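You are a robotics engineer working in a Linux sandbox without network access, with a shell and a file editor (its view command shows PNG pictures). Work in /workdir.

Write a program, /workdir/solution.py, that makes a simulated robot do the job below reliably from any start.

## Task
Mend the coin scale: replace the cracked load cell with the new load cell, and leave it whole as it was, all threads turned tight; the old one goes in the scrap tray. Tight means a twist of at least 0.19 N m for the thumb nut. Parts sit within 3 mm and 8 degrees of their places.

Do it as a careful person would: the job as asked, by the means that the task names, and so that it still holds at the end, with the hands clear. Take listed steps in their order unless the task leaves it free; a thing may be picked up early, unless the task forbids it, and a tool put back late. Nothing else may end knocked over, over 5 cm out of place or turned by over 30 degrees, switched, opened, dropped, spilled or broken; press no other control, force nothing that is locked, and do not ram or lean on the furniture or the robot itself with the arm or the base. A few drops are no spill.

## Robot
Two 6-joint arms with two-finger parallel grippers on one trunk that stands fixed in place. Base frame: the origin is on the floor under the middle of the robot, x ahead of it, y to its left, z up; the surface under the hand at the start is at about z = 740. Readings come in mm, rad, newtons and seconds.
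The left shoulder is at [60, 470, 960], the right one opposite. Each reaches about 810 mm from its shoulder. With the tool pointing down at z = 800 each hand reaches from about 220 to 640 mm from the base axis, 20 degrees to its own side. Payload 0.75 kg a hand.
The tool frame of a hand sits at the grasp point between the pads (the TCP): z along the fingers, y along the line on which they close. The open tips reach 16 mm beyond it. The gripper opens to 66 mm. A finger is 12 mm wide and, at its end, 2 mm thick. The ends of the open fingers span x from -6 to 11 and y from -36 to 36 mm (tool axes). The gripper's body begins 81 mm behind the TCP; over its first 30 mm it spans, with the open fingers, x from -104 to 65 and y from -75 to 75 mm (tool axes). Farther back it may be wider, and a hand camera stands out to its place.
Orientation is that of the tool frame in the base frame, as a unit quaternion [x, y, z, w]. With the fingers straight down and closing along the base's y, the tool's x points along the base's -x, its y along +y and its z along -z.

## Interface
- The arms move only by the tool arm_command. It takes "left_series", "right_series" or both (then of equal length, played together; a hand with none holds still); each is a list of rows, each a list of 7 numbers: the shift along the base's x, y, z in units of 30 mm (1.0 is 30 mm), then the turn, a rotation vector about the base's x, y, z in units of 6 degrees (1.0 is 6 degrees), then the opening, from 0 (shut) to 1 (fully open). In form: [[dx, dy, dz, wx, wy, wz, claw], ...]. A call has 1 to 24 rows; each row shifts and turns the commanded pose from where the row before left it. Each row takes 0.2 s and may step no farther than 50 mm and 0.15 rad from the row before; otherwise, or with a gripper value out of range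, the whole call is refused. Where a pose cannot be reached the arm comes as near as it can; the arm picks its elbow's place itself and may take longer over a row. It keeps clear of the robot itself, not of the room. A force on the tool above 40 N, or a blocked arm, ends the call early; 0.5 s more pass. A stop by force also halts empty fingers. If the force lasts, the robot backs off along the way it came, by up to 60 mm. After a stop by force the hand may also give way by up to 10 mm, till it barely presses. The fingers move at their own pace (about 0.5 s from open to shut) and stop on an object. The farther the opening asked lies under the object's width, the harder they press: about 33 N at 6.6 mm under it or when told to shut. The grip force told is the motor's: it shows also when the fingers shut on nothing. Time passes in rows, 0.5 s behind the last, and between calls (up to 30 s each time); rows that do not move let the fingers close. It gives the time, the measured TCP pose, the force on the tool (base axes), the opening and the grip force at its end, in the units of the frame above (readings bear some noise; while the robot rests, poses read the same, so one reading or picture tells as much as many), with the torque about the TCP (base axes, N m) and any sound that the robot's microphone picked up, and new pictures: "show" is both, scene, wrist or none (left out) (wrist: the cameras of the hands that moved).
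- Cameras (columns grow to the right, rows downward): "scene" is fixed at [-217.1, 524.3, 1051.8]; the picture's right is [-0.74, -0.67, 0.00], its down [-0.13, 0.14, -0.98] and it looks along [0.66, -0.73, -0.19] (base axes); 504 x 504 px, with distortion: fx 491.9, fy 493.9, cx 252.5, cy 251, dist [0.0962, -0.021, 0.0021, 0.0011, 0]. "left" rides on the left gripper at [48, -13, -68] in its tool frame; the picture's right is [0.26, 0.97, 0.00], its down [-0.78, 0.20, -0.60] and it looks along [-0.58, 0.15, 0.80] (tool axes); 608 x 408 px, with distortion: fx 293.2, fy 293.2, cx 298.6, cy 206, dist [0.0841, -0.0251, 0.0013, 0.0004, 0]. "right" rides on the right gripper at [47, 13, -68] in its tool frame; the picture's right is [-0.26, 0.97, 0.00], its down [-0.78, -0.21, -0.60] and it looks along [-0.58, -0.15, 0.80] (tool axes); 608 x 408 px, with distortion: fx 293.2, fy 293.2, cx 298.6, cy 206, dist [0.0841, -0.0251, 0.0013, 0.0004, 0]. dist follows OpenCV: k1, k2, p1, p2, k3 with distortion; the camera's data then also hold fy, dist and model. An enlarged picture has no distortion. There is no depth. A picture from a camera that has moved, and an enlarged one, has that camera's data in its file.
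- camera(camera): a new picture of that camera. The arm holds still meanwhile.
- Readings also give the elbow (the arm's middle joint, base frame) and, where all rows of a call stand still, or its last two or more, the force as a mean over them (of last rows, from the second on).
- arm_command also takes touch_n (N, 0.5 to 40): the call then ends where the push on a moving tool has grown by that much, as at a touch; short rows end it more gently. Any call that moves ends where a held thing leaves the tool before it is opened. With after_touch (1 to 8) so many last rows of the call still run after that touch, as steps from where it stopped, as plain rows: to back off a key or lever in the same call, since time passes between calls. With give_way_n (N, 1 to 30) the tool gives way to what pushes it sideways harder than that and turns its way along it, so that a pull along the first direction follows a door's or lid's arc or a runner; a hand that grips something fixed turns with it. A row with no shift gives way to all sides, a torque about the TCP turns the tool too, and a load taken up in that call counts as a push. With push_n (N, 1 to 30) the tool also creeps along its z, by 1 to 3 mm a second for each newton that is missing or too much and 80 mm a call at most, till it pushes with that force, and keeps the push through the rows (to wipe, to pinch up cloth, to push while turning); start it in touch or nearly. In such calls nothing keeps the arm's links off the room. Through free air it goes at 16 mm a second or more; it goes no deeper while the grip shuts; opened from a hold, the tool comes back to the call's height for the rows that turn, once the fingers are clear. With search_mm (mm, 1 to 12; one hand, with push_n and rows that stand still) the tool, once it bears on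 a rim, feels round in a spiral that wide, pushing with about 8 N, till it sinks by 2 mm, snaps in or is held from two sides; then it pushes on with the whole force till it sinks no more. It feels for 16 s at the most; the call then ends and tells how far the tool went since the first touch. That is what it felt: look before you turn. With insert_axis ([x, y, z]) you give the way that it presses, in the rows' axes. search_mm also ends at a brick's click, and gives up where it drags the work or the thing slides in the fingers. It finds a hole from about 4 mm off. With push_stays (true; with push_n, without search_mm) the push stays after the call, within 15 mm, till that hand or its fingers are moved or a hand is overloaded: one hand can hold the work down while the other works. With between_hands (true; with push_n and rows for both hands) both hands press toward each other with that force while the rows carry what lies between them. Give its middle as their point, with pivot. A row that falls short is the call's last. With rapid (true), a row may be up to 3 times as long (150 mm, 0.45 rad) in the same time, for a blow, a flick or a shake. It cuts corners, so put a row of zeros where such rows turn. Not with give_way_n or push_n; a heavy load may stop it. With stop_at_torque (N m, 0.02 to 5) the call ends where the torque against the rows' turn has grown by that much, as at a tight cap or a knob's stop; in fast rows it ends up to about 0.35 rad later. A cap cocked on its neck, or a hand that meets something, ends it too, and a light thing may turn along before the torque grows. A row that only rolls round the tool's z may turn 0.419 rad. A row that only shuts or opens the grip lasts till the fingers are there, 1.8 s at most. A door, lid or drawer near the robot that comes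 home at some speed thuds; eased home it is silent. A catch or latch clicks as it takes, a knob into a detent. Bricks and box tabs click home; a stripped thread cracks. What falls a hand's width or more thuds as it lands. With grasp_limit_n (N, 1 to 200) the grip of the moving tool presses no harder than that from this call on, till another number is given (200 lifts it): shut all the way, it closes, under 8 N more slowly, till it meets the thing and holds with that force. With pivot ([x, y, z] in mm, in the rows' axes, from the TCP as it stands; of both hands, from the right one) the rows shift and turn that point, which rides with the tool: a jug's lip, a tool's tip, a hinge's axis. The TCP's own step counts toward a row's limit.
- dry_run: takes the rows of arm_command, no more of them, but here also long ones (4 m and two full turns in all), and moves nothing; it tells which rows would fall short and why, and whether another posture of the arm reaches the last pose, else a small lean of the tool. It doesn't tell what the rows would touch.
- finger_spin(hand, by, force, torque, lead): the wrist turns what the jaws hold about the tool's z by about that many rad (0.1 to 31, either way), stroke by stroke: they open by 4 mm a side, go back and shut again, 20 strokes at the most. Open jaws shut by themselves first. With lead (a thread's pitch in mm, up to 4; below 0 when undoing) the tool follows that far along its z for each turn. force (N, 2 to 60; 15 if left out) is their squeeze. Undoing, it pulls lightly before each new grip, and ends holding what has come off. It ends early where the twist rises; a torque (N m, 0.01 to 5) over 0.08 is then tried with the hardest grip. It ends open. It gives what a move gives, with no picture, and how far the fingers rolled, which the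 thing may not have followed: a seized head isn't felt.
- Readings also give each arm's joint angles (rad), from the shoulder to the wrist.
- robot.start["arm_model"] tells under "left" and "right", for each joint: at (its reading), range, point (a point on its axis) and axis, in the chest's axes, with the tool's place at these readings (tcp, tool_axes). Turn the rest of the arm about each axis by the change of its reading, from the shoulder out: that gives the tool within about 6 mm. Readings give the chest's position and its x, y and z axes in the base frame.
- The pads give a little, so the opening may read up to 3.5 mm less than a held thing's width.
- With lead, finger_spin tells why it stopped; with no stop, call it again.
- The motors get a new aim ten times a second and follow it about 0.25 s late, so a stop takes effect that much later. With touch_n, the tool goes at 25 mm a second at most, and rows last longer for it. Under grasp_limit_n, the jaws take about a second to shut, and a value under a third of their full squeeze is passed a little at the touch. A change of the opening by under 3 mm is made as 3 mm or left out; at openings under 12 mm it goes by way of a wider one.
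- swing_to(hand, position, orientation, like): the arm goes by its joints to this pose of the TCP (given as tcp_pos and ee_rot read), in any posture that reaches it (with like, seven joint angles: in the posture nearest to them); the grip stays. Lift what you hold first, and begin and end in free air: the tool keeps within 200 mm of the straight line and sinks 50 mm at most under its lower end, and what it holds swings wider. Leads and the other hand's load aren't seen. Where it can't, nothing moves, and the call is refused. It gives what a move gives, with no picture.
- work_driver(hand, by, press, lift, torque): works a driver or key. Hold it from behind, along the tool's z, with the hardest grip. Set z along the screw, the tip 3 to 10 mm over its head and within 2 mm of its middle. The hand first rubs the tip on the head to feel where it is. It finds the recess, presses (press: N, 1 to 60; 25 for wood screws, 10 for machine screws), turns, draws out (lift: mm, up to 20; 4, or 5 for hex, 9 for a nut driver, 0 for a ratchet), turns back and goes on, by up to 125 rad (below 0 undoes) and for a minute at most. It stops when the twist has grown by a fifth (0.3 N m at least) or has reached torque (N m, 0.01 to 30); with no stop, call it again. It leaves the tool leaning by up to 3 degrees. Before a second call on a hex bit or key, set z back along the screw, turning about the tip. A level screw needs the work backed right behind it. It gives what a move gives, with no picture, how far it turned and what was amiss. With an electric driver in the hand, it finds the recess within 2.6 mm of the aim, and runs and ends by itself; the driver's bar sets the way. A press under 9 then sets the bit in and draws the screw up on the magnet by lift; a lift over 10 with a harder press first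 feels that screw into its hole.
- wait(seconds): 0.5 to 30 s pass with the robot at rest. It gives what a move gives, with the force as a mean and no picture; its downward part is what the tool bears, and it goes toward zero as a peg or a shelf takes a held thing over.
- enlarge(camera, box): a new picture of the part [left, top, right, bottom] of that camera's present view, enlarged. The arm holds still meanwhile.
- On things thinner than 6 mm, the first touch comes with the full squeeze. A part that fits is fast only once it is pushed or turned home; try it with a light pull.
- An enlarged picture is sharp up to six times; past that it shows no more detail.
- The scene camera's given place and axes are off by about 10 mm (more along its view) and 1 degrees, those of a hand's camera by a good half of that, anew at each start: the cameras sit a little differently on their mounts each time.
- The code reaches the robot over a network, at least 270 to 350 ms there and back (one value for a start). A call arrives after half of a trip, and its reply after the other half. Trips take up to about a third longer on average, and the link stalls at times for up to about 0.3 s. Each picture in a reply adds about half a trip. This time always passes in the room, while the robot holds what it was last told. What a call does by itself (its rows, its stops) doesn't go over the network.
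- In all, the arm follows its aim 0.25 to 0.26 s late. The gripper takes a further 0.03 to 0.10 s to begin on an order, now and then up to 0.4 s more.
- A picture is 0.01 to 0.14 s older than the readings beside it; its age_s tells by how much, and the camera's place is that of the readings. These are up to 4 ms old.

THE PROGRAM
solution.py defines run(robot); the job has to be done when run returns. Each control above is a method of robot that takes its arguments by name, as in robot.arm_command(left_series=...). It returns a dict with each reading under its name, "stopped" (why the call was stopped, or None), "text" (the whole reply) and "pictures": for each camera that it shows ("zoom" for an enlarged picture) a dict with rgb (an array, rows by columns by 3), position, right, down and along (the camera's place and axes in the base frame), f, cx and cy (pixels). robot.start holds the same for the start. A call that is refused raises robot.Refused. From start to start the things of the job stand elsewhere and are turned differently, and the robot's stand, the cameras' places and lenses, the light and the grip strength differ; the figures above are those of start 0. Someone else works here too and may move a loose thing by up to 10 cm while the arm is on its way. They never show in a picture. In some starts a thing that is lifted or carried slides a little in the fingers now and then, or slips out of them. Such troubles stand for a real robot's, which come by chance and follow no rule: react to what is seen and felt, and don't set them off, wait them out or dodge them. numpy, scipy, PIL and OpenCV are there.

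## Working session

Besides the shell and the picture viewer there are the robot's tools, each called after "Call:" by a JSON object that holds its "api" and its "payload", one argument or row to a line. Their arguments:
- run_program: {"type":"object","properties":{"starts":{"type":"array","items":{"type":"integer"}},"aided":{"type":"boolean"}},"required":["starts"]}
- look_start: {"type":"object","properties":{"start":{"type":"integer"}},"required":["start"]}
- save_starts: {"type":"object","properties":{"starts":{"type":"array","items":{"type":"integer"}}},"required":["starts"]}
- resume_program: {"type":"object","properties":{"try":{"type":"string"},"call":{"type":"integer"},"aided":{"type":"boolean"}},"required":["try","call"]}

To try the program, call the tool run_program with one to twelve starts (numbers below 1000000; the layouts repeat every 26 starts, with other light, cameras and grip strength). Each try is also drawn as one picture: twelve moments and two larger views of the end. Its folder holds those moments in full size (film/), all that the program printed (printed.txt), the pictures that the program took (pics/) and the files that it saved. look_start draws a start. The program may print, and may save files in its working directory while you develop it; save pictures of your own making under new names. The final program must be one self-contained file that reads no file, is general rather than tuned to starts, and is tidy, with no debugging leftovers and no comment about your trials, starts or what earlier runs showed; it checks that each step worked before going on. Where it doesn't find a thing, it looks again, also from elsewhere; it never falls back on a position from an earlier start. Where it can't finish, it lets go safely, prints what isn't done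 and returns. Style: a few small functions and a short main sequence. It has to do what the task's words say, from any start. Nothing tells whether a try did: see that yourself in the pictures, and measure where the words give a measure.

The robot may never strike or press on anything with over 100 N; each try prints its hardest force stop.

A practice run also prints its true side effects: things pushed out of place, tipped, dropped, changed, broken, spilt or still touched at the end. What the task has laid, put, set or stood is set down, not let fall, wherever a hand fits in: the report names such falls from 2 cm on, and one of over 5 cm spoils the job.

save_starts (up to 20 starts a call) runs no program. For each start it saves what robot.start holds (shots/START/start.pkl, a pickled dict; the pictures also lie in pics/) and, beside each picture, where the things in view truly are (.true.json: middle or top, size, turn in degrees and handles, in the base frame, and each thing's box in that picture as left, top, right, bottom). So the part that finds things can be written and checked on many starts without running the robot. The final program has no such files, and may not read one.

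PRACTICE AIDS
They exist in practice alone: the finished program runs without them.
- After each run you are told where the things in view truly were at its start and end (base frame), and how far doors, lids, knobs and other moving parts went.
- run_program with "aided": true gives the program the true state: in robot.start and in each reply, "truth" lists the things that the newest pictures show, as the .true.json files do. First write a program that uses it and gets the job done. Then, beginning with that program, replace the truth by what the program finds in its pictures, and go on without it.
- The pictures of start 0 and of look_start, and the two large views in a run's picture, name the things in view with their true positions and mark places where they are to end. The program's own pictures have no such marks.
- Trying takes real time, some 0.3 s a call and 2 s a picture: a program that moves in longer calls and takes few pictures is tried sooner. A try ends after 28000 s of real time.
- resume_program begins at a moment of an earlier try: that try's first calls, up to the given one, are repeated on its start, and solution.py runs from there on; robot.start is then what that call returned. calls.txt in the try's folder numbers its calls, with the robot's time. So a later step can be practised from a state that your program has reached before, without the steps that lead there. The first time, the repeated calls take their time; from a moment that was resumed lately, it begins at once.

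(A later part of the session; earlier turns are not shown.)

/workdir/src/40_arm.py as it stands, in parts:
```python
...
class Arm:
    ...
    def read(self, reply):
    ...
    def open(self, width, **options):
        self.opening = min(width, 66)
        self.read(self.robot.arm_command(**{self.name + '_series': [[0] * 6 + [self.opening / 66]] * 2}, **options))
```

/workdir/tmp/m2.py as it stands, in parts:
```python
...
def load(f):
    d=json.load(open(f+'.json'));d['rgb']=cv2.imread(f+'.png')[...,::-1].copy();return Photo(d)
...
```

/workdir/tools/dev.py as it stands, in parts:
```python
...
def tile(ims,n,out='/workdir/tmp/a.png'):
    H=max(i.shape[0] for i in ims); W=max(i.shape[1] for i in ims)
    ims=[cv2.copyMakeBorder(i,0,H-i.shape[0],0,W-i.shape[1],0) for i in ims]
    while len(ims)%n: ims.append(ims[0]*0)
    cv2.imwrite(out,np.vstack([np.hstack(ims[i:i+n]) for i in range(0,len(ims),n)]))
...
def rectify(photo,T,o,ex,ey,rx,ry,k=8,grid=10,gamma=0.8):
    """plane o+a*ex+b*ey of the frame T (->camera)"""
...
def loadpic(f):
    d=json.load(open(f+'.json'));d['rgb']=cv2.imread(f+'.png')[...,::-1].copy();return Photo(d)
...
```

```bash
cd /workdir; for s in 0 6 2; do echo == $s; grep -E 'SPINNER|HEIGHT|ROUTE|stop|Trouble' runs/018_start$s/log.txt | cut -c1-150 | tail -22; done; tail -42 runs/018_start6/log.txt | cut -c1-220 | head -28
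```

```text
== 0
[80 181s] SPINNER left lean 0 span 320 middle 305
[95 211s] HEIGHT -0.16 yaw 145.0
[101 225s] HEIGHT 0.63 yaw 145.0
[108 238s] HEIGHT 1.54 yaw 145.0
[113 250s] HEIGHT 2.29 yaw 145.0
[118 261s] HEIGHT 3.20 yaw 145.0
[123 273s] HEIGHT 4.46 yaw 145.0
[129 285s] HEIGHT 5.31 yaw 145.0
[135 298s] HEIGHT 6.19 yaw 145.0
[141 310s] HEIGHT 5.91 yaw 145.0
[146 317s] HEIGHT 6.04 yaw 225.0
[146 317s] ROUTE thumb nut left lean 0 grip at [-0.   0.  19.9] x [-1.  0. -0.] from [-28.    72.    65.04   0.     0.     0.  ] to [  4. 160.   0.   
[163 344s] SPINNER left lean 0 span 320 middle 310
[177 370s] HEIGHT -0.27 yaw 150.0
[186 386s] HEIGHT 0.65 yaw 150.0
[193 400s] HEIGHT 1.38 yaw 150.0
[199 412s] HEIGHT 2.34 yaw 150.0
[205 425s] HEIGHT 3.38 yaw 150.0
[210 436s] HEIGHT 4.36 yaw 150.0
[218 451s] HEIGHT 4.87 yaw 150.0
    raise Trouble('the thumb nut is not on its stud')
<run_path>.Trouble: the thumb nut is not on its stud
== 6
[44 113s] ROUTE coin scoop right lean 0 grip at [ -0.  -20.   29.9] x [-0. -1. -0.] from [  0.  -25.   62.3   0.    0.    0. ] to [   4. -188.    0.  
[59 138s] ROUTE scoop carrier right lean 0 grip at [-0.  -0.  21.9] x [-0. -1. -0.] from [  0. -25.  50.   0.   0.   0.] to [   4. -284.    0.    0.  
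[77 167s] SPINNER left lean 8 span 160 middle 310
[86 186s] HEIGHT 0.31 yaw 230.0
[91 200s] HEIGHT 0.74 yaw 230.0
[96 214s] HEIGHT 1.22 yaw 230.0
[101 228s] HEIGHT 1.73 yaw 230.0
[107 243s] HEIGHT 2.00 yaw 230.0
[112 257s] HEIGHT 2.51 yaw 230.0
[117 271s] HEIGHT 2.92 yaw 230.0
[122 285s] HEIGHT 3.43 yaw 230.0
[127 299s] HEIGHT 3.76 yaw 230.0
[132 313s] HEIGHT 4.23 yaw 230.0
[137 327s] HEIGHT 4.75 yaw 230.0
[142 341s] HEIGHT 5.09 yaw 230.0
[147 355s] HEIGHT 5.48 yaw 230.0
[152 369s] HEIGHT 6.07 yaw 230.0
    raise Trouble('the thumb nut is not on its stud')
<run_path>.Trouble: the thumb nut is not on its stud
== 2
[48 106s] ROUTE coin scoop right lean 0 grip at [ -0.  -20.   29.9] x [-0. -1. -0.] from [  0.  -25.   62.3   0.    0.    0. ] to [   4. -188.    0.  
[66 137s] ROUTE scoop carrier right lean 0 grip at [-0.  -0.  21.9] x [-0. -1. -0.] from [  0. -25.  50.   0.   0.   0.] to [   4. -284.    0.    0.  
[82 162s] SPINNER right lean 0 span 200 middle 350
[93 188s] HEIGHT -0.46 yaw 250.0
[99 199s] HEIGHT 0.28 yaw 250.0
[106 210s] HEIGHT 0.64 yaw 250.0
[111 220s] HEIGHT 1.17 yaw 250.0
[117 230s] HEIGHT 1.91 yaw 250.0
[123 241s] HEIGHT 2.35 yaw 250.0
[128 250s] HEIGHT 3.12 yaw 250.0
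[133 259s] HEIGHT 3.58 yaw 250.0
[140 271s] HEIGHT 3.80 yaw 250.0
[147 282s] HEIGHT 4.72 yaw 250.0
[152 292s] HEIGHT 5.19 yaw 250.0
[157 301s] HEIGHT 5.70 yaw 250.0
    raise Trouble('the thumb nut is not on its stud')
<run_path>.Trouble: the thumb nut is not on its stud
[142 341s] HEIGHT 5.09 yaw 230.0
[143 343s] open left 0 -> 24.8 33.4 F [-6.6  6.2  0.8] M [0.   0.03 0.08] at [-27.49  72.41  84.88]
[144 348s] move left 21 to [-29.41  71.26  85.39] err [-0.64  0.41  0.25 -0.18  0.37 -0.64] dq [ -1.9  -7.9  14.2   7.2  -6.8 -12.5] F [-6.7  9.5  1.4] M [-0.11  0.02 -0.07] w 24.8 {'rapid': False} 
[145 350s] open left 38 -> 37.8 0.0 F [-7.9  8.6 -0.3] M [-0.09  0.04 -0.06] at [-30.27  71.68  84.24]
[146 355s] move left 21 to [-26.93  73.28  84.93] err [-0.01 -0.59 -0.13 -0.22 -0.02  0.08] dq [-0.1 -1.9  4.5  2.3 -5.8  0.3] F [-7.9  7.8 -0.1] M [ 0.02 -0.06  0.03] w 37.8 {'rapid': False} 
[147 355s]   scale left share 0.76 miss [ 0.37  0.39 -0.08  0.07 -0.07 -0.05] sd [0.12 0.12 0.14 0.08 0.06 0.07] 
[147 355s]   spot thumb nut  True share 0.78 n 116 moved [ 0.02  0.16  0.39  0.28  0.   -0.  ] at [-27.98  72.16  64.48   0.28   0.    -0.  ]
[147 355s] HEIGHT 5.48 yaw 230.0
[148 357s] open left 0 -> 24.8 32.7 F [-7.   7.5  0.3] M [-0.07 -0.08  0.05] at [-26.37  73.58  85.03]
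[149 362s] move left 21 to [-29.61  70.99  85.84] err [-0.87  0.33 -0.31  0.01  0.85 -0.5 ] dq [ -3.2   7.9 -15.7  12.2  14.8 -14.4] F [-7.2  8.6 -0.1] M [-0.01  0.08 -0.11] w 24.8 {'rapid': False} 
[150 364s] open left 38 -> 37.8 0.0 F [ 5.8 -7.1 -0.1] M [ 0.01  0.04 -0.03] at [-29.12  71.38  77.05]
[151 369s] move left 21 to [-26.93  73.28  85.32] err [-1.09 -0.27  0.    0.09 -0.13  0.04] dq [ 2.6 -5.4 10.5 -2.8 -5.8  2.8] F [-8.   8.2 -0.1] M [ 0.01 -0.08  0.07] w 37.8 {'rapid': False} 
[152 369s]   scale left share 0.74 miss [-0.6   0.15 -0.19  0.07 -0.05 -0.01] sd [0.12 0.12 0.14 0.08 0.07 0.07] 
[152 369s]   spot thumb nut  True share 0.77 n 114 moved [-0.02  0.31  0.59  0.32  0.18 -0.  ] at [-28.02  72.31  65.07   0.32   0.18  -0.  ]
[152 369s] HEIGHT 6.07 yaw 230.0
[153 371s] move left 1 to [-26.9   73.27  85.93] err [-0.6  -1.22 -0.7   0.04  0.01 -0.21] dq [  2.2   7.6 -12.7  -0.3   5.9  -0.7] F [-7.3  8.1  0.6] M [ 0.02 -0.04  0.08] w 37.8  
[154 372s] open left 0 -> 24.5 33.4 F [-7.9  9.5  0.2] M [-0.17 -0.08  0.1 ] at [-27.49  72.47  84.94]
[155 377s] move left 21 to [-29.21  71.11  86.5 ] err [ 2.22  2.1   2.11  0.22  0.45 -0.21] dq [ -6.5  11.  -29.3   4.4  24.4 -13.8] F [-6.2  8.8  1.7] M [-0.01  0.01 -0.08] w 24.1 {'rapid': False} 
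[156 379s] open left 38 -> 38.2 0.0 F [-1.1  1.6  0.2] M [-0.04  0.02 -0.07] at [-27.52  73.48  81.93]
[157 384s] move left 21 to [-26.93  73.28  85.92] err [ 0.69  1.39 -1.26 -0.25  0.1   0.35] dq [ -3.8 -10.   24.3   4.3 -16.7  -0.2] F [-7.6  8.1  0.8] M [ 0.01 -0.06  0.07] w 38.2 {'rapid': False} 
[158 384s]   scale left share 0.74 miss [-0.1   0.1  -0.33 -0.13 -0.17 -0.05] sd [0.12 0.12 0.14 0.08 0.07 0.07] 
[158 384s]   spot thumb nut  False share 0.19 n 116 moved [-0.25 -0.57  0.6   0.14 -0.19 -0.  ] at [-28.    72.    65.07   0.     0.     0.  ]
[158 384s] Traceback (most recent call last):
  File "solution.py", line 1111, in run
    try: main(Spy(robot))
         ~~~~^^^^^^^^^^^^
  File "solution.py", line 1131, in run
    Spinner(b,t).undo();snapshot(b,'undone%d'%k);bring(b,t,parking(b,t));snapshot(b,'nut%d'%k)
```

```bash
cd /workdir; grep -E 'open|move' runs/018_start6/log.txt | sed -n '/^\[8[6-9]/,$p' | cut -c1-200 | sed 's/{.rapid.: False}//' | head -64; tail -30 runs/018_start0/log.txt | cut -c1-200 | head -14;  tail -30 runs/018_start2/log.txt | cut -c1-200 | head -14
```

```text
[86 186s]   spot thumb nut  True share 0.77 n 114 moved [ 0.01  0.19  0.31  0.14  0.13 -0.  ] at [-27.99  72.19  59.31   0.14   0.13  -0.  ]
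[87 188s] open left 0 -> 24.5 32.6 F [-7.2  7.8  0.1] M [-0.14  0.01  0.04] at [-27.22  74.4   79.22]
[88 194s] move left 21 to [-29.67  70.72  81.85] err [-2.51 -0.09 -1.3   0.56  0.97 -0.19] dq [  0.8  21.7 -39.5   8.5  34.8  -7.7] F [-7.1 10.   0.7] M [-0.05  0.1  -0.09] w 24.1  
[89 195s] open left 38 -> 38.2 0.1 F [-4.1  4.1  0.9] M [ 0.01  0.06 -0.05] at [-30.7   68.91  80.53]
[90 200s] move left 21 to [-26.93  73.28  80.16] err [-1.13 -1.13 -0.59 -0.12  0.1   0.18] dq [ 1.8  0.1  2.   2.6 -3.1  4.5] F [-7.8  8.   0.9] M [ 0.   -0.05  0.  ] w 38.2  
[91 200s]   spot thumb nut  True share 0.78 n 116 moved [ 0.06  0.23  0.43  0.16  0.16 -0.  ] at [-27.94  72.23  59.74   0.16   0.16  -0.  ]
[92 202s] open left 0 -> 24.5 32.8 F [-9.9 11.2  0.7] M [-0.29 -0.14  0.02] at [-26.73  72.89  78.75]
[93 207s] move left 21 to [-29.96  71.17  81.56] err [ 0.13  0.24 -1.8   0.37  0.72 -0.25] dq [ -2.6  23.4 -41.1   6.8  29.  -11.5] F [-7.7 12.6 -0.7] M [-0.36 -0.09 -0.05] w 24.5  
[94 209s] open left 38 -> 38.2 0.0 F [-5.5  9.3  0.1] M [-0.05 -0.02 -0.07] at [-28.76  69.83  81.96]
[95 214s] move left 21 to [-26.93  73.28  80.59] err [ 0.41 -0.59  2.03  0.09 -0.31  0.01] dq [ 1.8  0.8 -8.7 -5.2  5.2  3. ] F [-8.   8.7  1.2] M [ 0.02 -0.08  0.05] w 38.2  
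[96 214s]   spot thumb nut  True share 0.77 n 116 moved [ 0.11  0.3   0.48  0.23  0.04 -0.  ] at [-27.89  72.3   60.22   0.23   0.04  -0.  ]
[97 216s] open left 0 -> 24.8 32.8 F [-7.3  6.4  1.1] M [-0.05 -0.24  0.05] at [-26.85  72.96  82.82]
[98 222s] move left 21 to [-29.44  71.2   81.66] err [-0.92 -0.2   1.58  0.11  0.51 -0.28] dq [ -0.6   7.1 -19.9   6.5  18.5  -8.5] F [-8.9 11.6  2.7] M [-0.26 -0.06 -0.1 ] w 24.8  
[99 223s] open left 38 -> 37.8 0.0 F [-7.5  9.4  1.2] M [-0.07  0.01 -0.02] at [-29.7   70.51  81.45]
[100 228s] move left 21 to [-26.93  73.28  81.07] err [-1.42  0.2  -0.42  0.05  0.19  0.03] dq [ 1.  -4.1  9.7  1.9 -2.8  0.9] F [-8.3  8.2 -1.1] M [ 0.03 -0.07  0.03] w 37.8  
[101 228s]   spot thumb nut  True share 0.77 n 114 moved [0.1  0.45 0.51 0.38 0.07 0.  ] at [-27.9   72.45  60.73   0.38   0.07   0.  ]
[102 230s] move left 1 to [-26.92  73.28  81.61] err [-0.72 -0.22 -0.29 -0.14  0.41 -0.17] dq [-1.2  3.2 -4.8  7.1  4.9 -4.2] F [-7.7  8.9  0.4] M [-0.05  0.    0.03] w 37.8  
[103 231s] open left 0 -> 24.5 32.8 F [ 4.1 -4.9  5.8] M [0.26 0.18 0.04] at [-26.95  72.36  81.22]
[104 236s] move left 21 to [-29.36  71.23  82.35] err [-0.63  0.21 -0.07  0.12  0.19 -0.59] dq [  0.2  -0.8   1.8   1.6   1.3 -10.5] F [-6.3  8.6  1.1] M [ 0.    0.13 -0.08] w 24.5  
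[105 238s] open left 38 -> 37.4 0.1 F [-5.7 10.1 -0.1] M [-0.06 -0.01 -0.08] at [-30.2   71.45  82.99]
[106 243s] move left 21 to [-26.93  73.28  81.58] err [ 0.59 -0.57  0.82  0.29 -0.33  0.1 ] dq [  2.5   6.5 -16.3  -7.9   9.3   5.9] F [-7.1  8.1  0.3] M [-0.01 -0.03  0.07] w 37.4  
[107 243s]   spot thumb nut  True share 0.76 n 116 moved [0.04 0.27 0.27 0.33 0.09 0.  ] at [-27.96  72.27  61.     0.33   0.09   0.  ]
[108 245s] open left 0 -> 24.5 33.6 F [ 3.  -3.7  5.3] M [0.32 0.1  0.05] at [-26.75  72.69  82.44]
[109 250s] move left 21 to [-29.4   71.14  82.41] err [-0.97 -0.05  0.63 -0.09  0.52 -0.58] dq [ -1.4  -0.3  -2.2   8.5   4.9 -12.8] F [-8.3 11.   1.7] M [-0.33 -0.04 -0.1 ] w 24.1  
[110 252s] open left 38 -> 38.2 0.1 F [ 3.5 -4.6  0.9] M [ 0.05  0.06 -0.08] at [-29.1   69.66  80.03]
[111 257s] move left 21 to [-26.93  73.28  81.85] err [ 0.73 -0.15 -0.3   0.01 -0.22  0.09] dq [ 0.2  0.7 -0.7 -3.  -2.8  1.6] F [-8.4  8.   0. ] M [ 0.01 -0.06  0.07] w 38.2  
[112 257s]   spot thumb nut  True share 0.77 n 114 moved [0.05 0.29 0.51 0.34 0.25 0.  ] at [-27.95  72.29  61.51   0.34   0.25   0.  ]
[113 259s] open left 0 -> 24.8 33.0 F [-6.2  6.   0.1] M [-0.04 -0.21  0.05] at [-26.75  73.25  81.6 ]
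[114 264s] move left 21 to [-29.28  71.12  82.91] err [-1.2  -0.25 -0.6  -0.02  0.7  -0.48] dq [ -1.6   6.5 -11.9  10.5  10.6 -12.1] F [-7.7 10.9  0.9] M [-0.24 -0.12 -0.08] w 24.8  
[115 266s] open left 38 -> 37.8 0.0 F [ 1.7 -3.4  1.5] M [ 0.    0.07 -0.06] at [-29.    68.74  82.31]
[116 271s] move left 21 to [-26.93  73.28  82.36] err [-1.16 -0.58 -0.84 -0.14  0.1   0.11] dq [ 1.2 -3.7 10.5  2.9 -7.8  1.8] F [-8.2  8.9  0.2] M [ 0.   -0.06  0.07] w 37.8  
[117 271s]   spot thumb nut  True share 0.78 n 114 moved [0.01 0.27 0.41 0.22 0.19 0.  ] at [-27.99  72.27  61.92   0.22   0.19   0.  ]
[118 273s] open left 0 -> 24.8 33.0 F [-5.4  5.6 -0.4] M [ 0.01 -0.01  0.04] at [-27.11  73.    81.8 ]
[119 278s] move left 21 to [-29.48  71.03  83.22] err [-0.26  0.52 -0.79  0.27  0.72 -0.31] dq [ -2.7  15.8 -29.5   7.9  23.4 -11.7] F [-8.5  9.5 -0.1] M [-0.28 -0.14 -0.05] w 24.8  
[120 280s] open left 38 -> 37.8 0.1 F [ 2.7 -1.7  0.7] M [-0.02  0.08 -0.01] at [-28.75  70.23  82.21]
[121 285s] move left 21 to [-26.93  73.28  82.77] err [ 0.89 -0.32  0.25 -0.15 -0.18 -0.29] dq [-0.6  1.2 -3.3 -0.6 -1.2 -5.9] F [-8.   8.5  0.7] M [ 0.01 -0.09  0.06] w 37.8  
[122 285s]   spot thumb nut  True share 0.76 n 116 moved [0.04 0.27 0.51 0.23 0.16 0.  ] at [-27.96  72.27  62.43   0.23   0.16   0.  ]
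[123 287s] open left 0 -> 24.1 33.1 F [-6.5  7.   1.4] M [-0.07 -0.23  0.1 ] at [-26.67  73.11  82.83]
[124 292s] move left 21 to [-29.36  71.24  83.97] err [-1.13 -0.37 -0.48  0.05  0.67 -0.55] dq [ -1.1   9.4 -17.9   9.3  14.5 -13.2] F [-7.8 11.2  1.1] M [-0.32 -0.12 -0.14] w 24.1  
[125 294s] open left 38 -> 38.2 0.1 F [ 2.1 -3.3 -0.2] M [-0.01  0.08 -0.09] at [-29.84  69.79  82.49]
[126 299s] move left 21 to [-26.93  73.28  83.28] err [ 0.35 -0.19  0.21  0.09 -0.08  0.27] dq [ 0.5  2.5 -5.8 -2.2  2.8  5.8] F [-8.6  8.3  0.7] M [-0.01 -0.02  0.06] w 38.2  
[127 299s]   spot thumb nut  True share 0.77 n 114 moved [-0.03  0.23  0.33  0.26  0.2  -0.  ] at [-28.03  72.23  62.76   0.26   0.2   -0.  ]
[128 301s] open left 0 -> 24.8 33.0 F [ 0.9 -2.9  3.4] M [ 0.14 -0.12  0.09] at [-26.74  73.17  83.5 ]
[129 306s] move left 21 to [-29.27  71.08  84.03] err [-1.11  0.02 -0.13  0.25  0.9  -0.65] dq [ -1.9  16.8 -33.9  10.5  27.7 -17.6] F [-9.5 11.2  1.6] M [-0.27 -0.12 -0.07] w 24.8  
[130 308s] open left 38 -> 37.8 0.1 F [-1.1  1.8  0.7] M [-0.03  0.04  0.  ] at [-28.91  69.18  83.18]
[131 313s] move left 21 to [-26.93  73.28  83.61] err [ 0.36 -0.57  1.26 -0.07  0.2  -0.11] dq [ -1.    8.6 -20.8   3.3  14.   -1.3] F [-7.7  8.1  0.4] M [ 0.03 -0.07  0.03] w 37.8  
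[132 313s]   spot thumb nut  True share 0.76 n 116 moved [ 0.01  0.21  0.47  0.24  0.16 -0.  ] at [-27.99  72.21  63.23   0.24   0.16  -0.  ]
[133 315s] open left 0 -> 24.8 33.1 F [-7.   7.3  0.3] M [-0.13 -0.06  0.07] at [-26.86  72.91  84.59]
[134 320s] move left 21 to [-29.41  71.17  84.76] err [-0.83  0.13  0.62  0.18  0.68 -0.7 ] dq [ -1.6  10.1 -22.8   8.1  20.1 -17.1] F [-8.4 10.9  2.1] M [-0.27 -0.11 -0.1 ] w 24.8  
[135 322s] open left 38 -> 37.8 0.0 F [ 2.4 -3.7  0.7] M [ 0.01  0.11 -0.04] at [-28.78  68.89  84.56]
[136 327s] move left 21 to [-26.93  73.28  84.07] err [-0.48 -0.4  -0.8   0.14 -0.22  0.01] dq [ 2.5 -0.7  3.8 -4.5 -4.   2.5] F [-8.5  8.4 -0.5] M [-0.01 -0.04  0.04] w 37.8  
[137 327s]   spot thumb nut  True share 0.75 n 114 moved [0.05 0.32 0.53 0.34 0.11 0.  ] at [-27.95  72.32  63.75   0.34   0.11   0.  ]
[138 329s] open left 0 -> 24.1 33.2 F [-6.7  7.4  0.2] M [-0.09 -0.11  0.06] at [-26.57  73.42  83.02]
[139 334s] move left 21 to [-29.42  71.06  85.33] err [-1.28  0.19 -1.4   0.13  1.02 -0.76] dq [ -2.9  13.4 -23.   13.6  19.5 -19.3] F [-7.4 10.2 -0.4] M [-0.35 -0.16 -0.11] w 24.1  
[140 336s] open left 38 -> 38.2 0.1 F [-2.7  3.6 -0.1] M [ 0.06  0.08 -0.06] at [-30.02  70.44  83.93]
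[141 341s] move left 21 to [-26.93  73.28  84.6 ] err [-0.81 -0.15  0.01  0.02  0.22 -0.37] dq [ 0.3  3.  -5.8  2.7  6.5 -5.6] F [-8.2  9.2 -0.2] M [ 0.01 -0.09  0.06] w 38.2  
[142 341s]   spot thumb nut  True share 0.76 n 114 moved [-0.03  0.21  0.33  0.09  0.15 -0.  ] at [-28.03  72.21  64.09   0.09   0.15  -0.  ]
[143 343s] open left 0 -> 24.8 33.4 F [-6.6  6.2  0.8] M [0.   0.03 0.08] at [-27.49  72.41  84.88]
[144 348s] move left 21 to [-29.41  71.26  85.39] err [-0.64  0.41  0.25 -0.18  0.37 -0.64] dq [ -1.9  -7.9  14.2   7.2  -6.8 -12.5] F [-6.7  9.5  1.4] M [-0.11  0.02 -0.07] w 24.8  
[145 350s] open left 38 -> 37.8 0.0 F [-7.9  8.6 -0.3] M [-0.09  0.04 -0.06] at [-30.27  71.68  84.24]
[146 355s] move left 21 to [-26.93  73.28  84.93] err [-0.01 -0.59 -0.13 -0.22 -0.02  0.08] dq [-0.1 -1.9  4.5  2.3 -5.8  0.3] F [-7.9  7.8 -0.1] M [ 0.02 -0.06  0.03] w 37.8  
[147 355s]   spot thumb nut  True share 0.78 n 116 moved [ 0.02  0.16  0.39  0.28  0.   -0.  ] at [-27.98  72.16  64.48   0.28   0.    -0.  ]
[148 357s] open left 0 -> 24.8 32.7 F [-7.   7.5  0.3] M [-0.07 -0.08  0.05] at [-26.37  73.58  85.03]
[149 362s] move left 21 to [-29.61  70.99  85.84] err [-0.87  0.33 -0.31  0.01  0.85 -0.5 ] dq [ -3.2   7.9 -15.7  12.2  14.8 -14.4] F [-7.2  8.6 -0.1] M [-0.01  0.08 -0.11] w 24.8  
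[218 451s] HEIGHT 4.87 yaw 150.0
[219 453s] move left 1 to [28.02 71.99 83.78] err [-0.88 -1.23  4.69 -0.2  -0.31 -0.22] dq [  3.  -11.    6.1  -1.4  -1.3  -0.7] F [ 5.2 -6.5 -2.5] M [-0.05 -0.02  0.  ] w 37.6  
[220 454s] move left 1 to [28.   72.   83.77] err [-0.38 -1.06  4.33 -0.21 -0.21 -0.13] dq [ 1.8 -7.  -0.6 -0.1  2.5 -0.5] F [-8.3  8.2 -0.3] M [-0.03 -0.02 -0.03] w 37.6  
[221 455s] move left 1 to [28.   72.   83.77] err [ 1.12 -1.95  3.94 -0.41 -0.52 -0.13] dq [ 1.5 -3.1 -7.  -1.7 -1.3 -0.6] F [-2.5  2.6  1.1] M [0.03 0.06 0.01] w 37.6  
[222 456s] open left 0 -> 24.2 33.2 F [-6.4  5.6  1. ] M [ 0.2  -0.21 -0.02] at [29.44 70.9  87.45]
[223 460s] move left 15 to [28.17 71.87 84.76] err [-0.1  -1.69  4.94 -0.7  -0.2  -0.64] dq [  0.1 -12.1   7.4   6.   -6.5 -11.5] F [-5.8  4.8 -1.6] M [-0.09 -0.03 -0.06] w 24.2 {'rapid': True} 
[224 462s] open left 38 -> 38.2 0.1 F [-6.9  7.4  0. ] M [-0.06 -0.04 -0.05] at [27.25 71.46 92.5 ]
[225 466s] move left 15 to [28.   72.   83.77] err [-1.05  1.25 -9.49  0.51  0.73  0.66] dq [-1.3 18.9 -5.6  3.3  1.9 10. ] F [ 10.4 -10.9  -1.4] M [-0.01  0.06  0.05] w 38.4 {'rapid': True} 
[226 466s]   scale left share 0.75 miss [-0.3   0.28  0.33  0.29  0.31 -0.23] sd [0.12 0.14 0.16 0.1  0.11 0.08] 
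[226 466s]   spot thumb nut  False share 0.17 n 112 moved [ 0.02  0.34 -0.11 -0.17 -0.01 -0.  ] at [28.   72.   63.87  0.    0.    0.  ]
[226 466s] Traceback (most recent call last):
  File "solution.py", line 1111, in run
    try: main(Spy(robot))
         ~~~~^^^^^^^^^^^^
[156 301s] move right 10 to [-28.    72.    84.09] err [ 0.95  0.04 -2.29  0.01 -0.25 -0.03] dq [-0.   2.1  3.6 -3.  -8.9  0.8] F [ 7.8  7.2 -1.1] M [0.02 0.07 0.08] w 38.4 {'rapid': True} 
[157 301s]   scale right share 0.70 miss [-0.04  0.02 -0.33  0.01  0.    0.05] sd [0.12 0.12 0.14 0.07 0.07 0.07] 
[157 301s]   spot thumb nut  True share 0.76 n 116 moved [0.36 0.18 0.51 0.63 0.2  0.  ] at [-27.64  72.18  64.7    0.63   0.2    0.  ]
[157 301s] HEIGHT 5.70 yaw 250.0
[158 303s] open right 0 -> 24.9 33.0 F [3.9 3.4 0.2] M [-0.01 -0.02  0.03] at [-27.98  72.77  81.57]
[159 306s] move right 10 to [-27.99  71.99  85.44] err [ 1.06 -1.31  2.64 -0.62 -0.16 -1.2 ] dq [  0.4   8.  -24.5  -9.6  22.1  21.8] F [-4.4 -5.4  0.5] M [ 0.01  0.04 -0.06] w 24.9 {'rapid': True} 
[160 307s] open right 38 -> 37.8 0.1 F [-8.2 -7.9 -0.4] M [-0.01 -0.05 -0.08] at [-27.02  71.29  88.16]
[161 310s] move right 10 to [-28.   72.   84.6] err [-0.16 -0.12  1.44  0.07  0.07  0.44] dq [-0.6 -2.7  0.4  1.8  2.2 -8.4] F [-3.7 -4.3 -1. ] M [ 0.02 -0.02  0.  ] w 37.8 {'rapid': True} 
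[162 310s]   scale right share 0.70 miss [-0.    0.4   1.47 -0.23  0.04 -0.09] sd [0.12 0.12 0.15 0.08 0.07 0.07] 
[162 310s]   spot thumb nut  False share 0.18 n 116 moved [-0.11 -0.51 -0.35  0.42  0.01 -0.  ] at [-28.   72.   64.7   0.    0.    0. ]
[162 310s] Traceback (most recent call last):
  File "solution.py", line 1111, in run
    try: main(Spy(robot))
         ~~~~^^^^^^^^^^^^
```

```bash
cd /workdir; grep -E 'snapshot|ROUTE|spot.*False|not seen|REFUSED' runs/018_start13/log.txt | cut -c1-200; ls -la --time-style=full-iso runs/018_start*/log.txt runs/018_start*/film.png; tail -8 runs/018_start13/log.txt | cut -c1-200
```

```text
[42 112s] === snapshot surveyed
[42 112s] ROUTE coin scoop right lean 24 grip at [ -0.   -24.88  31.69] x [-0.   -0.91 -0.41] from [  0.  -25.   62.3   0.    0.    0. ] to [   4. -188.    0.    0.    0.    0.] whole
[59 140s] === snapshot scoop
[59 140s] ROUTE scoop carrier left lean 0 grip at [-0.  -0.  21.9] x [-0. -1. -0.] from [  0. -25.  50.   0.   0.   0.] to [-56. 172.   0.   0.   0.   0.] whole
[66 160s]   scale left share 0.70 miss [-2.11  1.34 -2.59  0.39  0.61 -0.1 ] sd [0.12 0.12 0.15 0.08 0.07 0.06] REFUSED
[66 160s]   scale not seen, share 0.70 967
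[72 171s]   scale not seen, share 0.00 0
[77 178s]   scale not seen, share 0.00 0
[77 178s] === snapshot carrier
[142 312s] === snapshot undone0
[142 312s] ROUTE thumb nut left lean 0 grip at [-0.   0.  19.9] x [-1.  0. -0.] from [-28.    72.    63.35   0.     0.     0.  ] to [  4. 160.   0.   0.   0.   0.] whole
[158 338s] === snapshot nut0
[216 460s] === snapshot undone1
[216 460s] ROUTE thumb nut left lean 0 grip at [-0.   0.  19.9] x [-1.  0. -0.] from [28.   72.   64.99  0.    0.    0.  ] to [ 64. 160.   0.   0.   0.   0.] whole
[232 486s] === snapshot nut1
[232 486s] ROUTE clamp plate left lean 0 grip at [-0.   0.  19.4] x [-1.  0. -0.] from [ 0. 72. 50.  0.  0.  0.] to [ 40. 304.   0.   0.   0.   0.] whole
[242 503s]   scale not seen, share 0.00 0
[247 509s]   scale not seen, share 0.00 0
[247 509s] === snapshot plate
[247 509s] ROUTE cracked load cell left lean 0 grip at [-0.  22.  21.9] x [-0. -1. -0.] from [ 0. 27. 28.  0.  0.  0.] to [-140.  -32.    0.    0.    0.  180.] half
[264 547s] ROUTE cracked load cell right lean 0 grip at [-0.  22.  21.9] x [-0. -1. -0.] from [-140.37  -34.01    0.68   -0.35    1.35 -179.83] to [-115.4  -250.56    0.03   -0.82    1.54  179.94] who
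[279 582s]   scale not seen, share 0.00 0
[284 589s]   scale not seen, share 0.00 0
[284 589s] === snapshot old
[293 622s] === snapshot pins
-rw-r--r-- 1 agent agent  945327 1970-01-01 00:00:00.000000000 +0000 runs/018_start0/film.png
-rw-r--r-- 1 agent agent   38736 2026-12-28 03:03:51.241355823 +0000 runs/018_start0/log.txt
-rw-r--r-- 1 agent agent  905107 1970-01-01 00:00:00.000000000 +0000 runs/018_start13/film.png
-rw-r--r-- 1 agent agent   49181 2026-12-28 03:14:19.021378768 +0000 runs/018_start13/log.txt
-rw-r--r-- 1 agent agent 1082984 1970-01-01 00:00:00.000000000 +0000 runs/018_start2/film.png
-rw-r--r-- 1 agent agent   27064 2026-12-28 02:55:41.041337907 +0000 runs/018_start2/log.txt
-rw-r--r-- 1 agent agent 1009451 1970-01-01 00:00:00.000000000 +0000 runs/018_start6/film.png
-rw-r--r-- 1 agent agent   27573 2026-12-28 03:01:45.573351230 +0000 runs/018_start6/log.txt
[284 589s] === snapshot old
[287 602s] move right 49 to [-167.16 -550.27  221.02] err [-0.56  1.06  1.61 -0.28 -0.24 -0.37] dq [ 8.9 -6.8 -0.2 -5.1  2.8 16.8] F [ 0.3  0.7 -2.6] M [-0.04 -0.09 -0.08] w 33.7  
[289 611s] move left 34 to [-19.99  72.   110.  ] err [ 1.67  2.95 -0.75  0.3   0.23  0.66] dq [-5.8  3.2 -3.6  0.1  8.5  3.4] F [-3.4  4.1  0.6] M [-0.05 -0.05 -0.03] w 33.7  
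[290 611s]   scale left share 0.74 miss [1.14 0.01 0.35 0.11 0.15 0.13] sd [0.33 0.2  0.39 0.12 0.2  0.12] 
[292 622s] move left 41 to [ -0.58 109.98  99.78] err [-0.05 -0.44 -0.75  0.28 -0.08 -0.37] dq [ 2.5  2.8 -3.4 -6.3  1.7  0.1] F [-2.  -0.5  1. ] M [ 0.06 -0.03  0.04] w 33.7  
[293 622s]   scale left share 0.66 miss [-0.01 -0.12  0.27  0.    0.03  0.16] sd [0.3  0.18 0.22 0.11 0.15 0.11] 
[293 622s] === snapshot pins
[293 622s] cpu 42.441773274
```

```bash
cd /workdir; RAW=1 N=2 K=1.6 python3 tools/show.py 018_start13 290 293; ls runs/018_start13/pics | wc -l
```

```text
166
```

View /workdir/tmp/a.png

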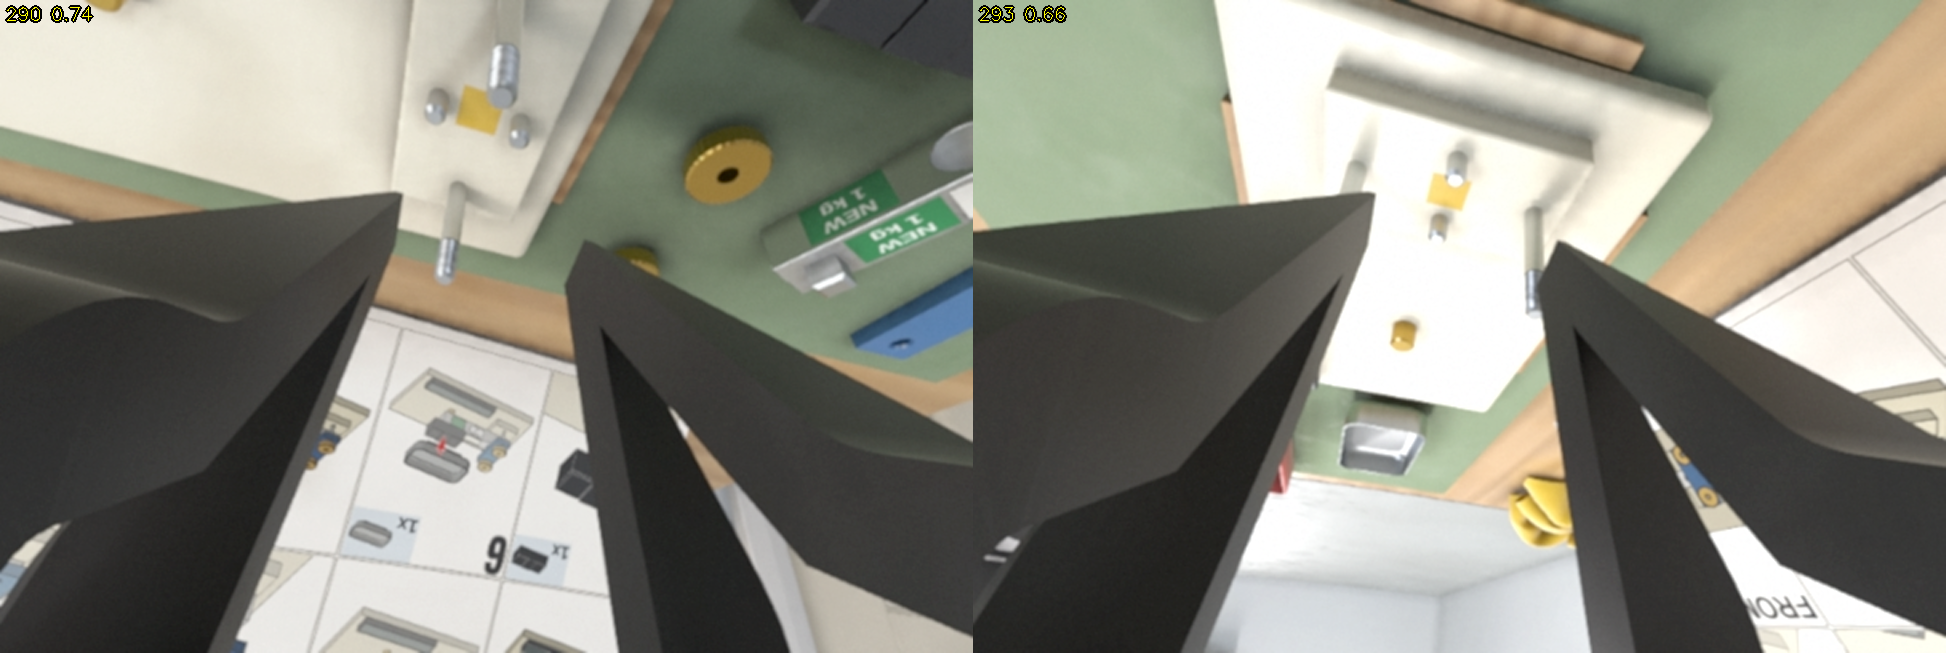

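```bash
cd /workdir; cat > tools/runlib.py <<'E'
exec(open('/workdir/tools/dev.py').read())
def loadrun(r):
    d=glob.glob(f'/workdir/runs/{r}*')[0];L=pickle.load(open(d+'/log.pkl','rb'))
    shots=[e['call'] for e in L if e['kind']=='shot'];fs=sorted([f for f in glob.glob(d+'/pics/*.png') if not os.path.basename(f).startswith('000_')],key=lambda f:int(os.path.basename(f).split('_')[0]))
    files=dict(zip(shots,fs[len(fs)-len(shots):]))
    looks={e['call']:e for e in L if e['kind']=='look'}
    return L,files,looks
def pic(files,c): return loadpic(files[c][:-4])
E
cat > tmp/m.py <<'E'
exec(open('/workdir/tools/runlib.py').read())
L,files,looks=loadrun('018_start13')
ims=[]
ph=pic(files,290);V=looks[290]['view']
ims.append(rectify(ph,V,(0,0,0),Y,Z,(45,100),(20,60),k=10,grid=5))
ims.append(rectify(ph,V,(0,0,28),X,Y,(-25,25),(50,95),k=10,grid=5))
ims.append(rectify(ph,V,(28,0,0),Y,Z,(55,90),(25,75),k=10,grid=5))
ph=pic(files,293);V=looks[293]['view']
ims.append(rectify(ph,V,(0,72,0),X,Z,(-40,-15),(25,75),k=10,grid=5))
ims.append(rectify(ph,V,(0,60,0),X,Z,(-15,15),(20,50),k=10,grid=5))
ims.append(rectify(ph,V,(0,-25,0),X,Z,(-15,15),(10,40),k=10,grid=5))
tile(ims,3)
E
python3 tmp/m.py
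```

```text
(no output)
```

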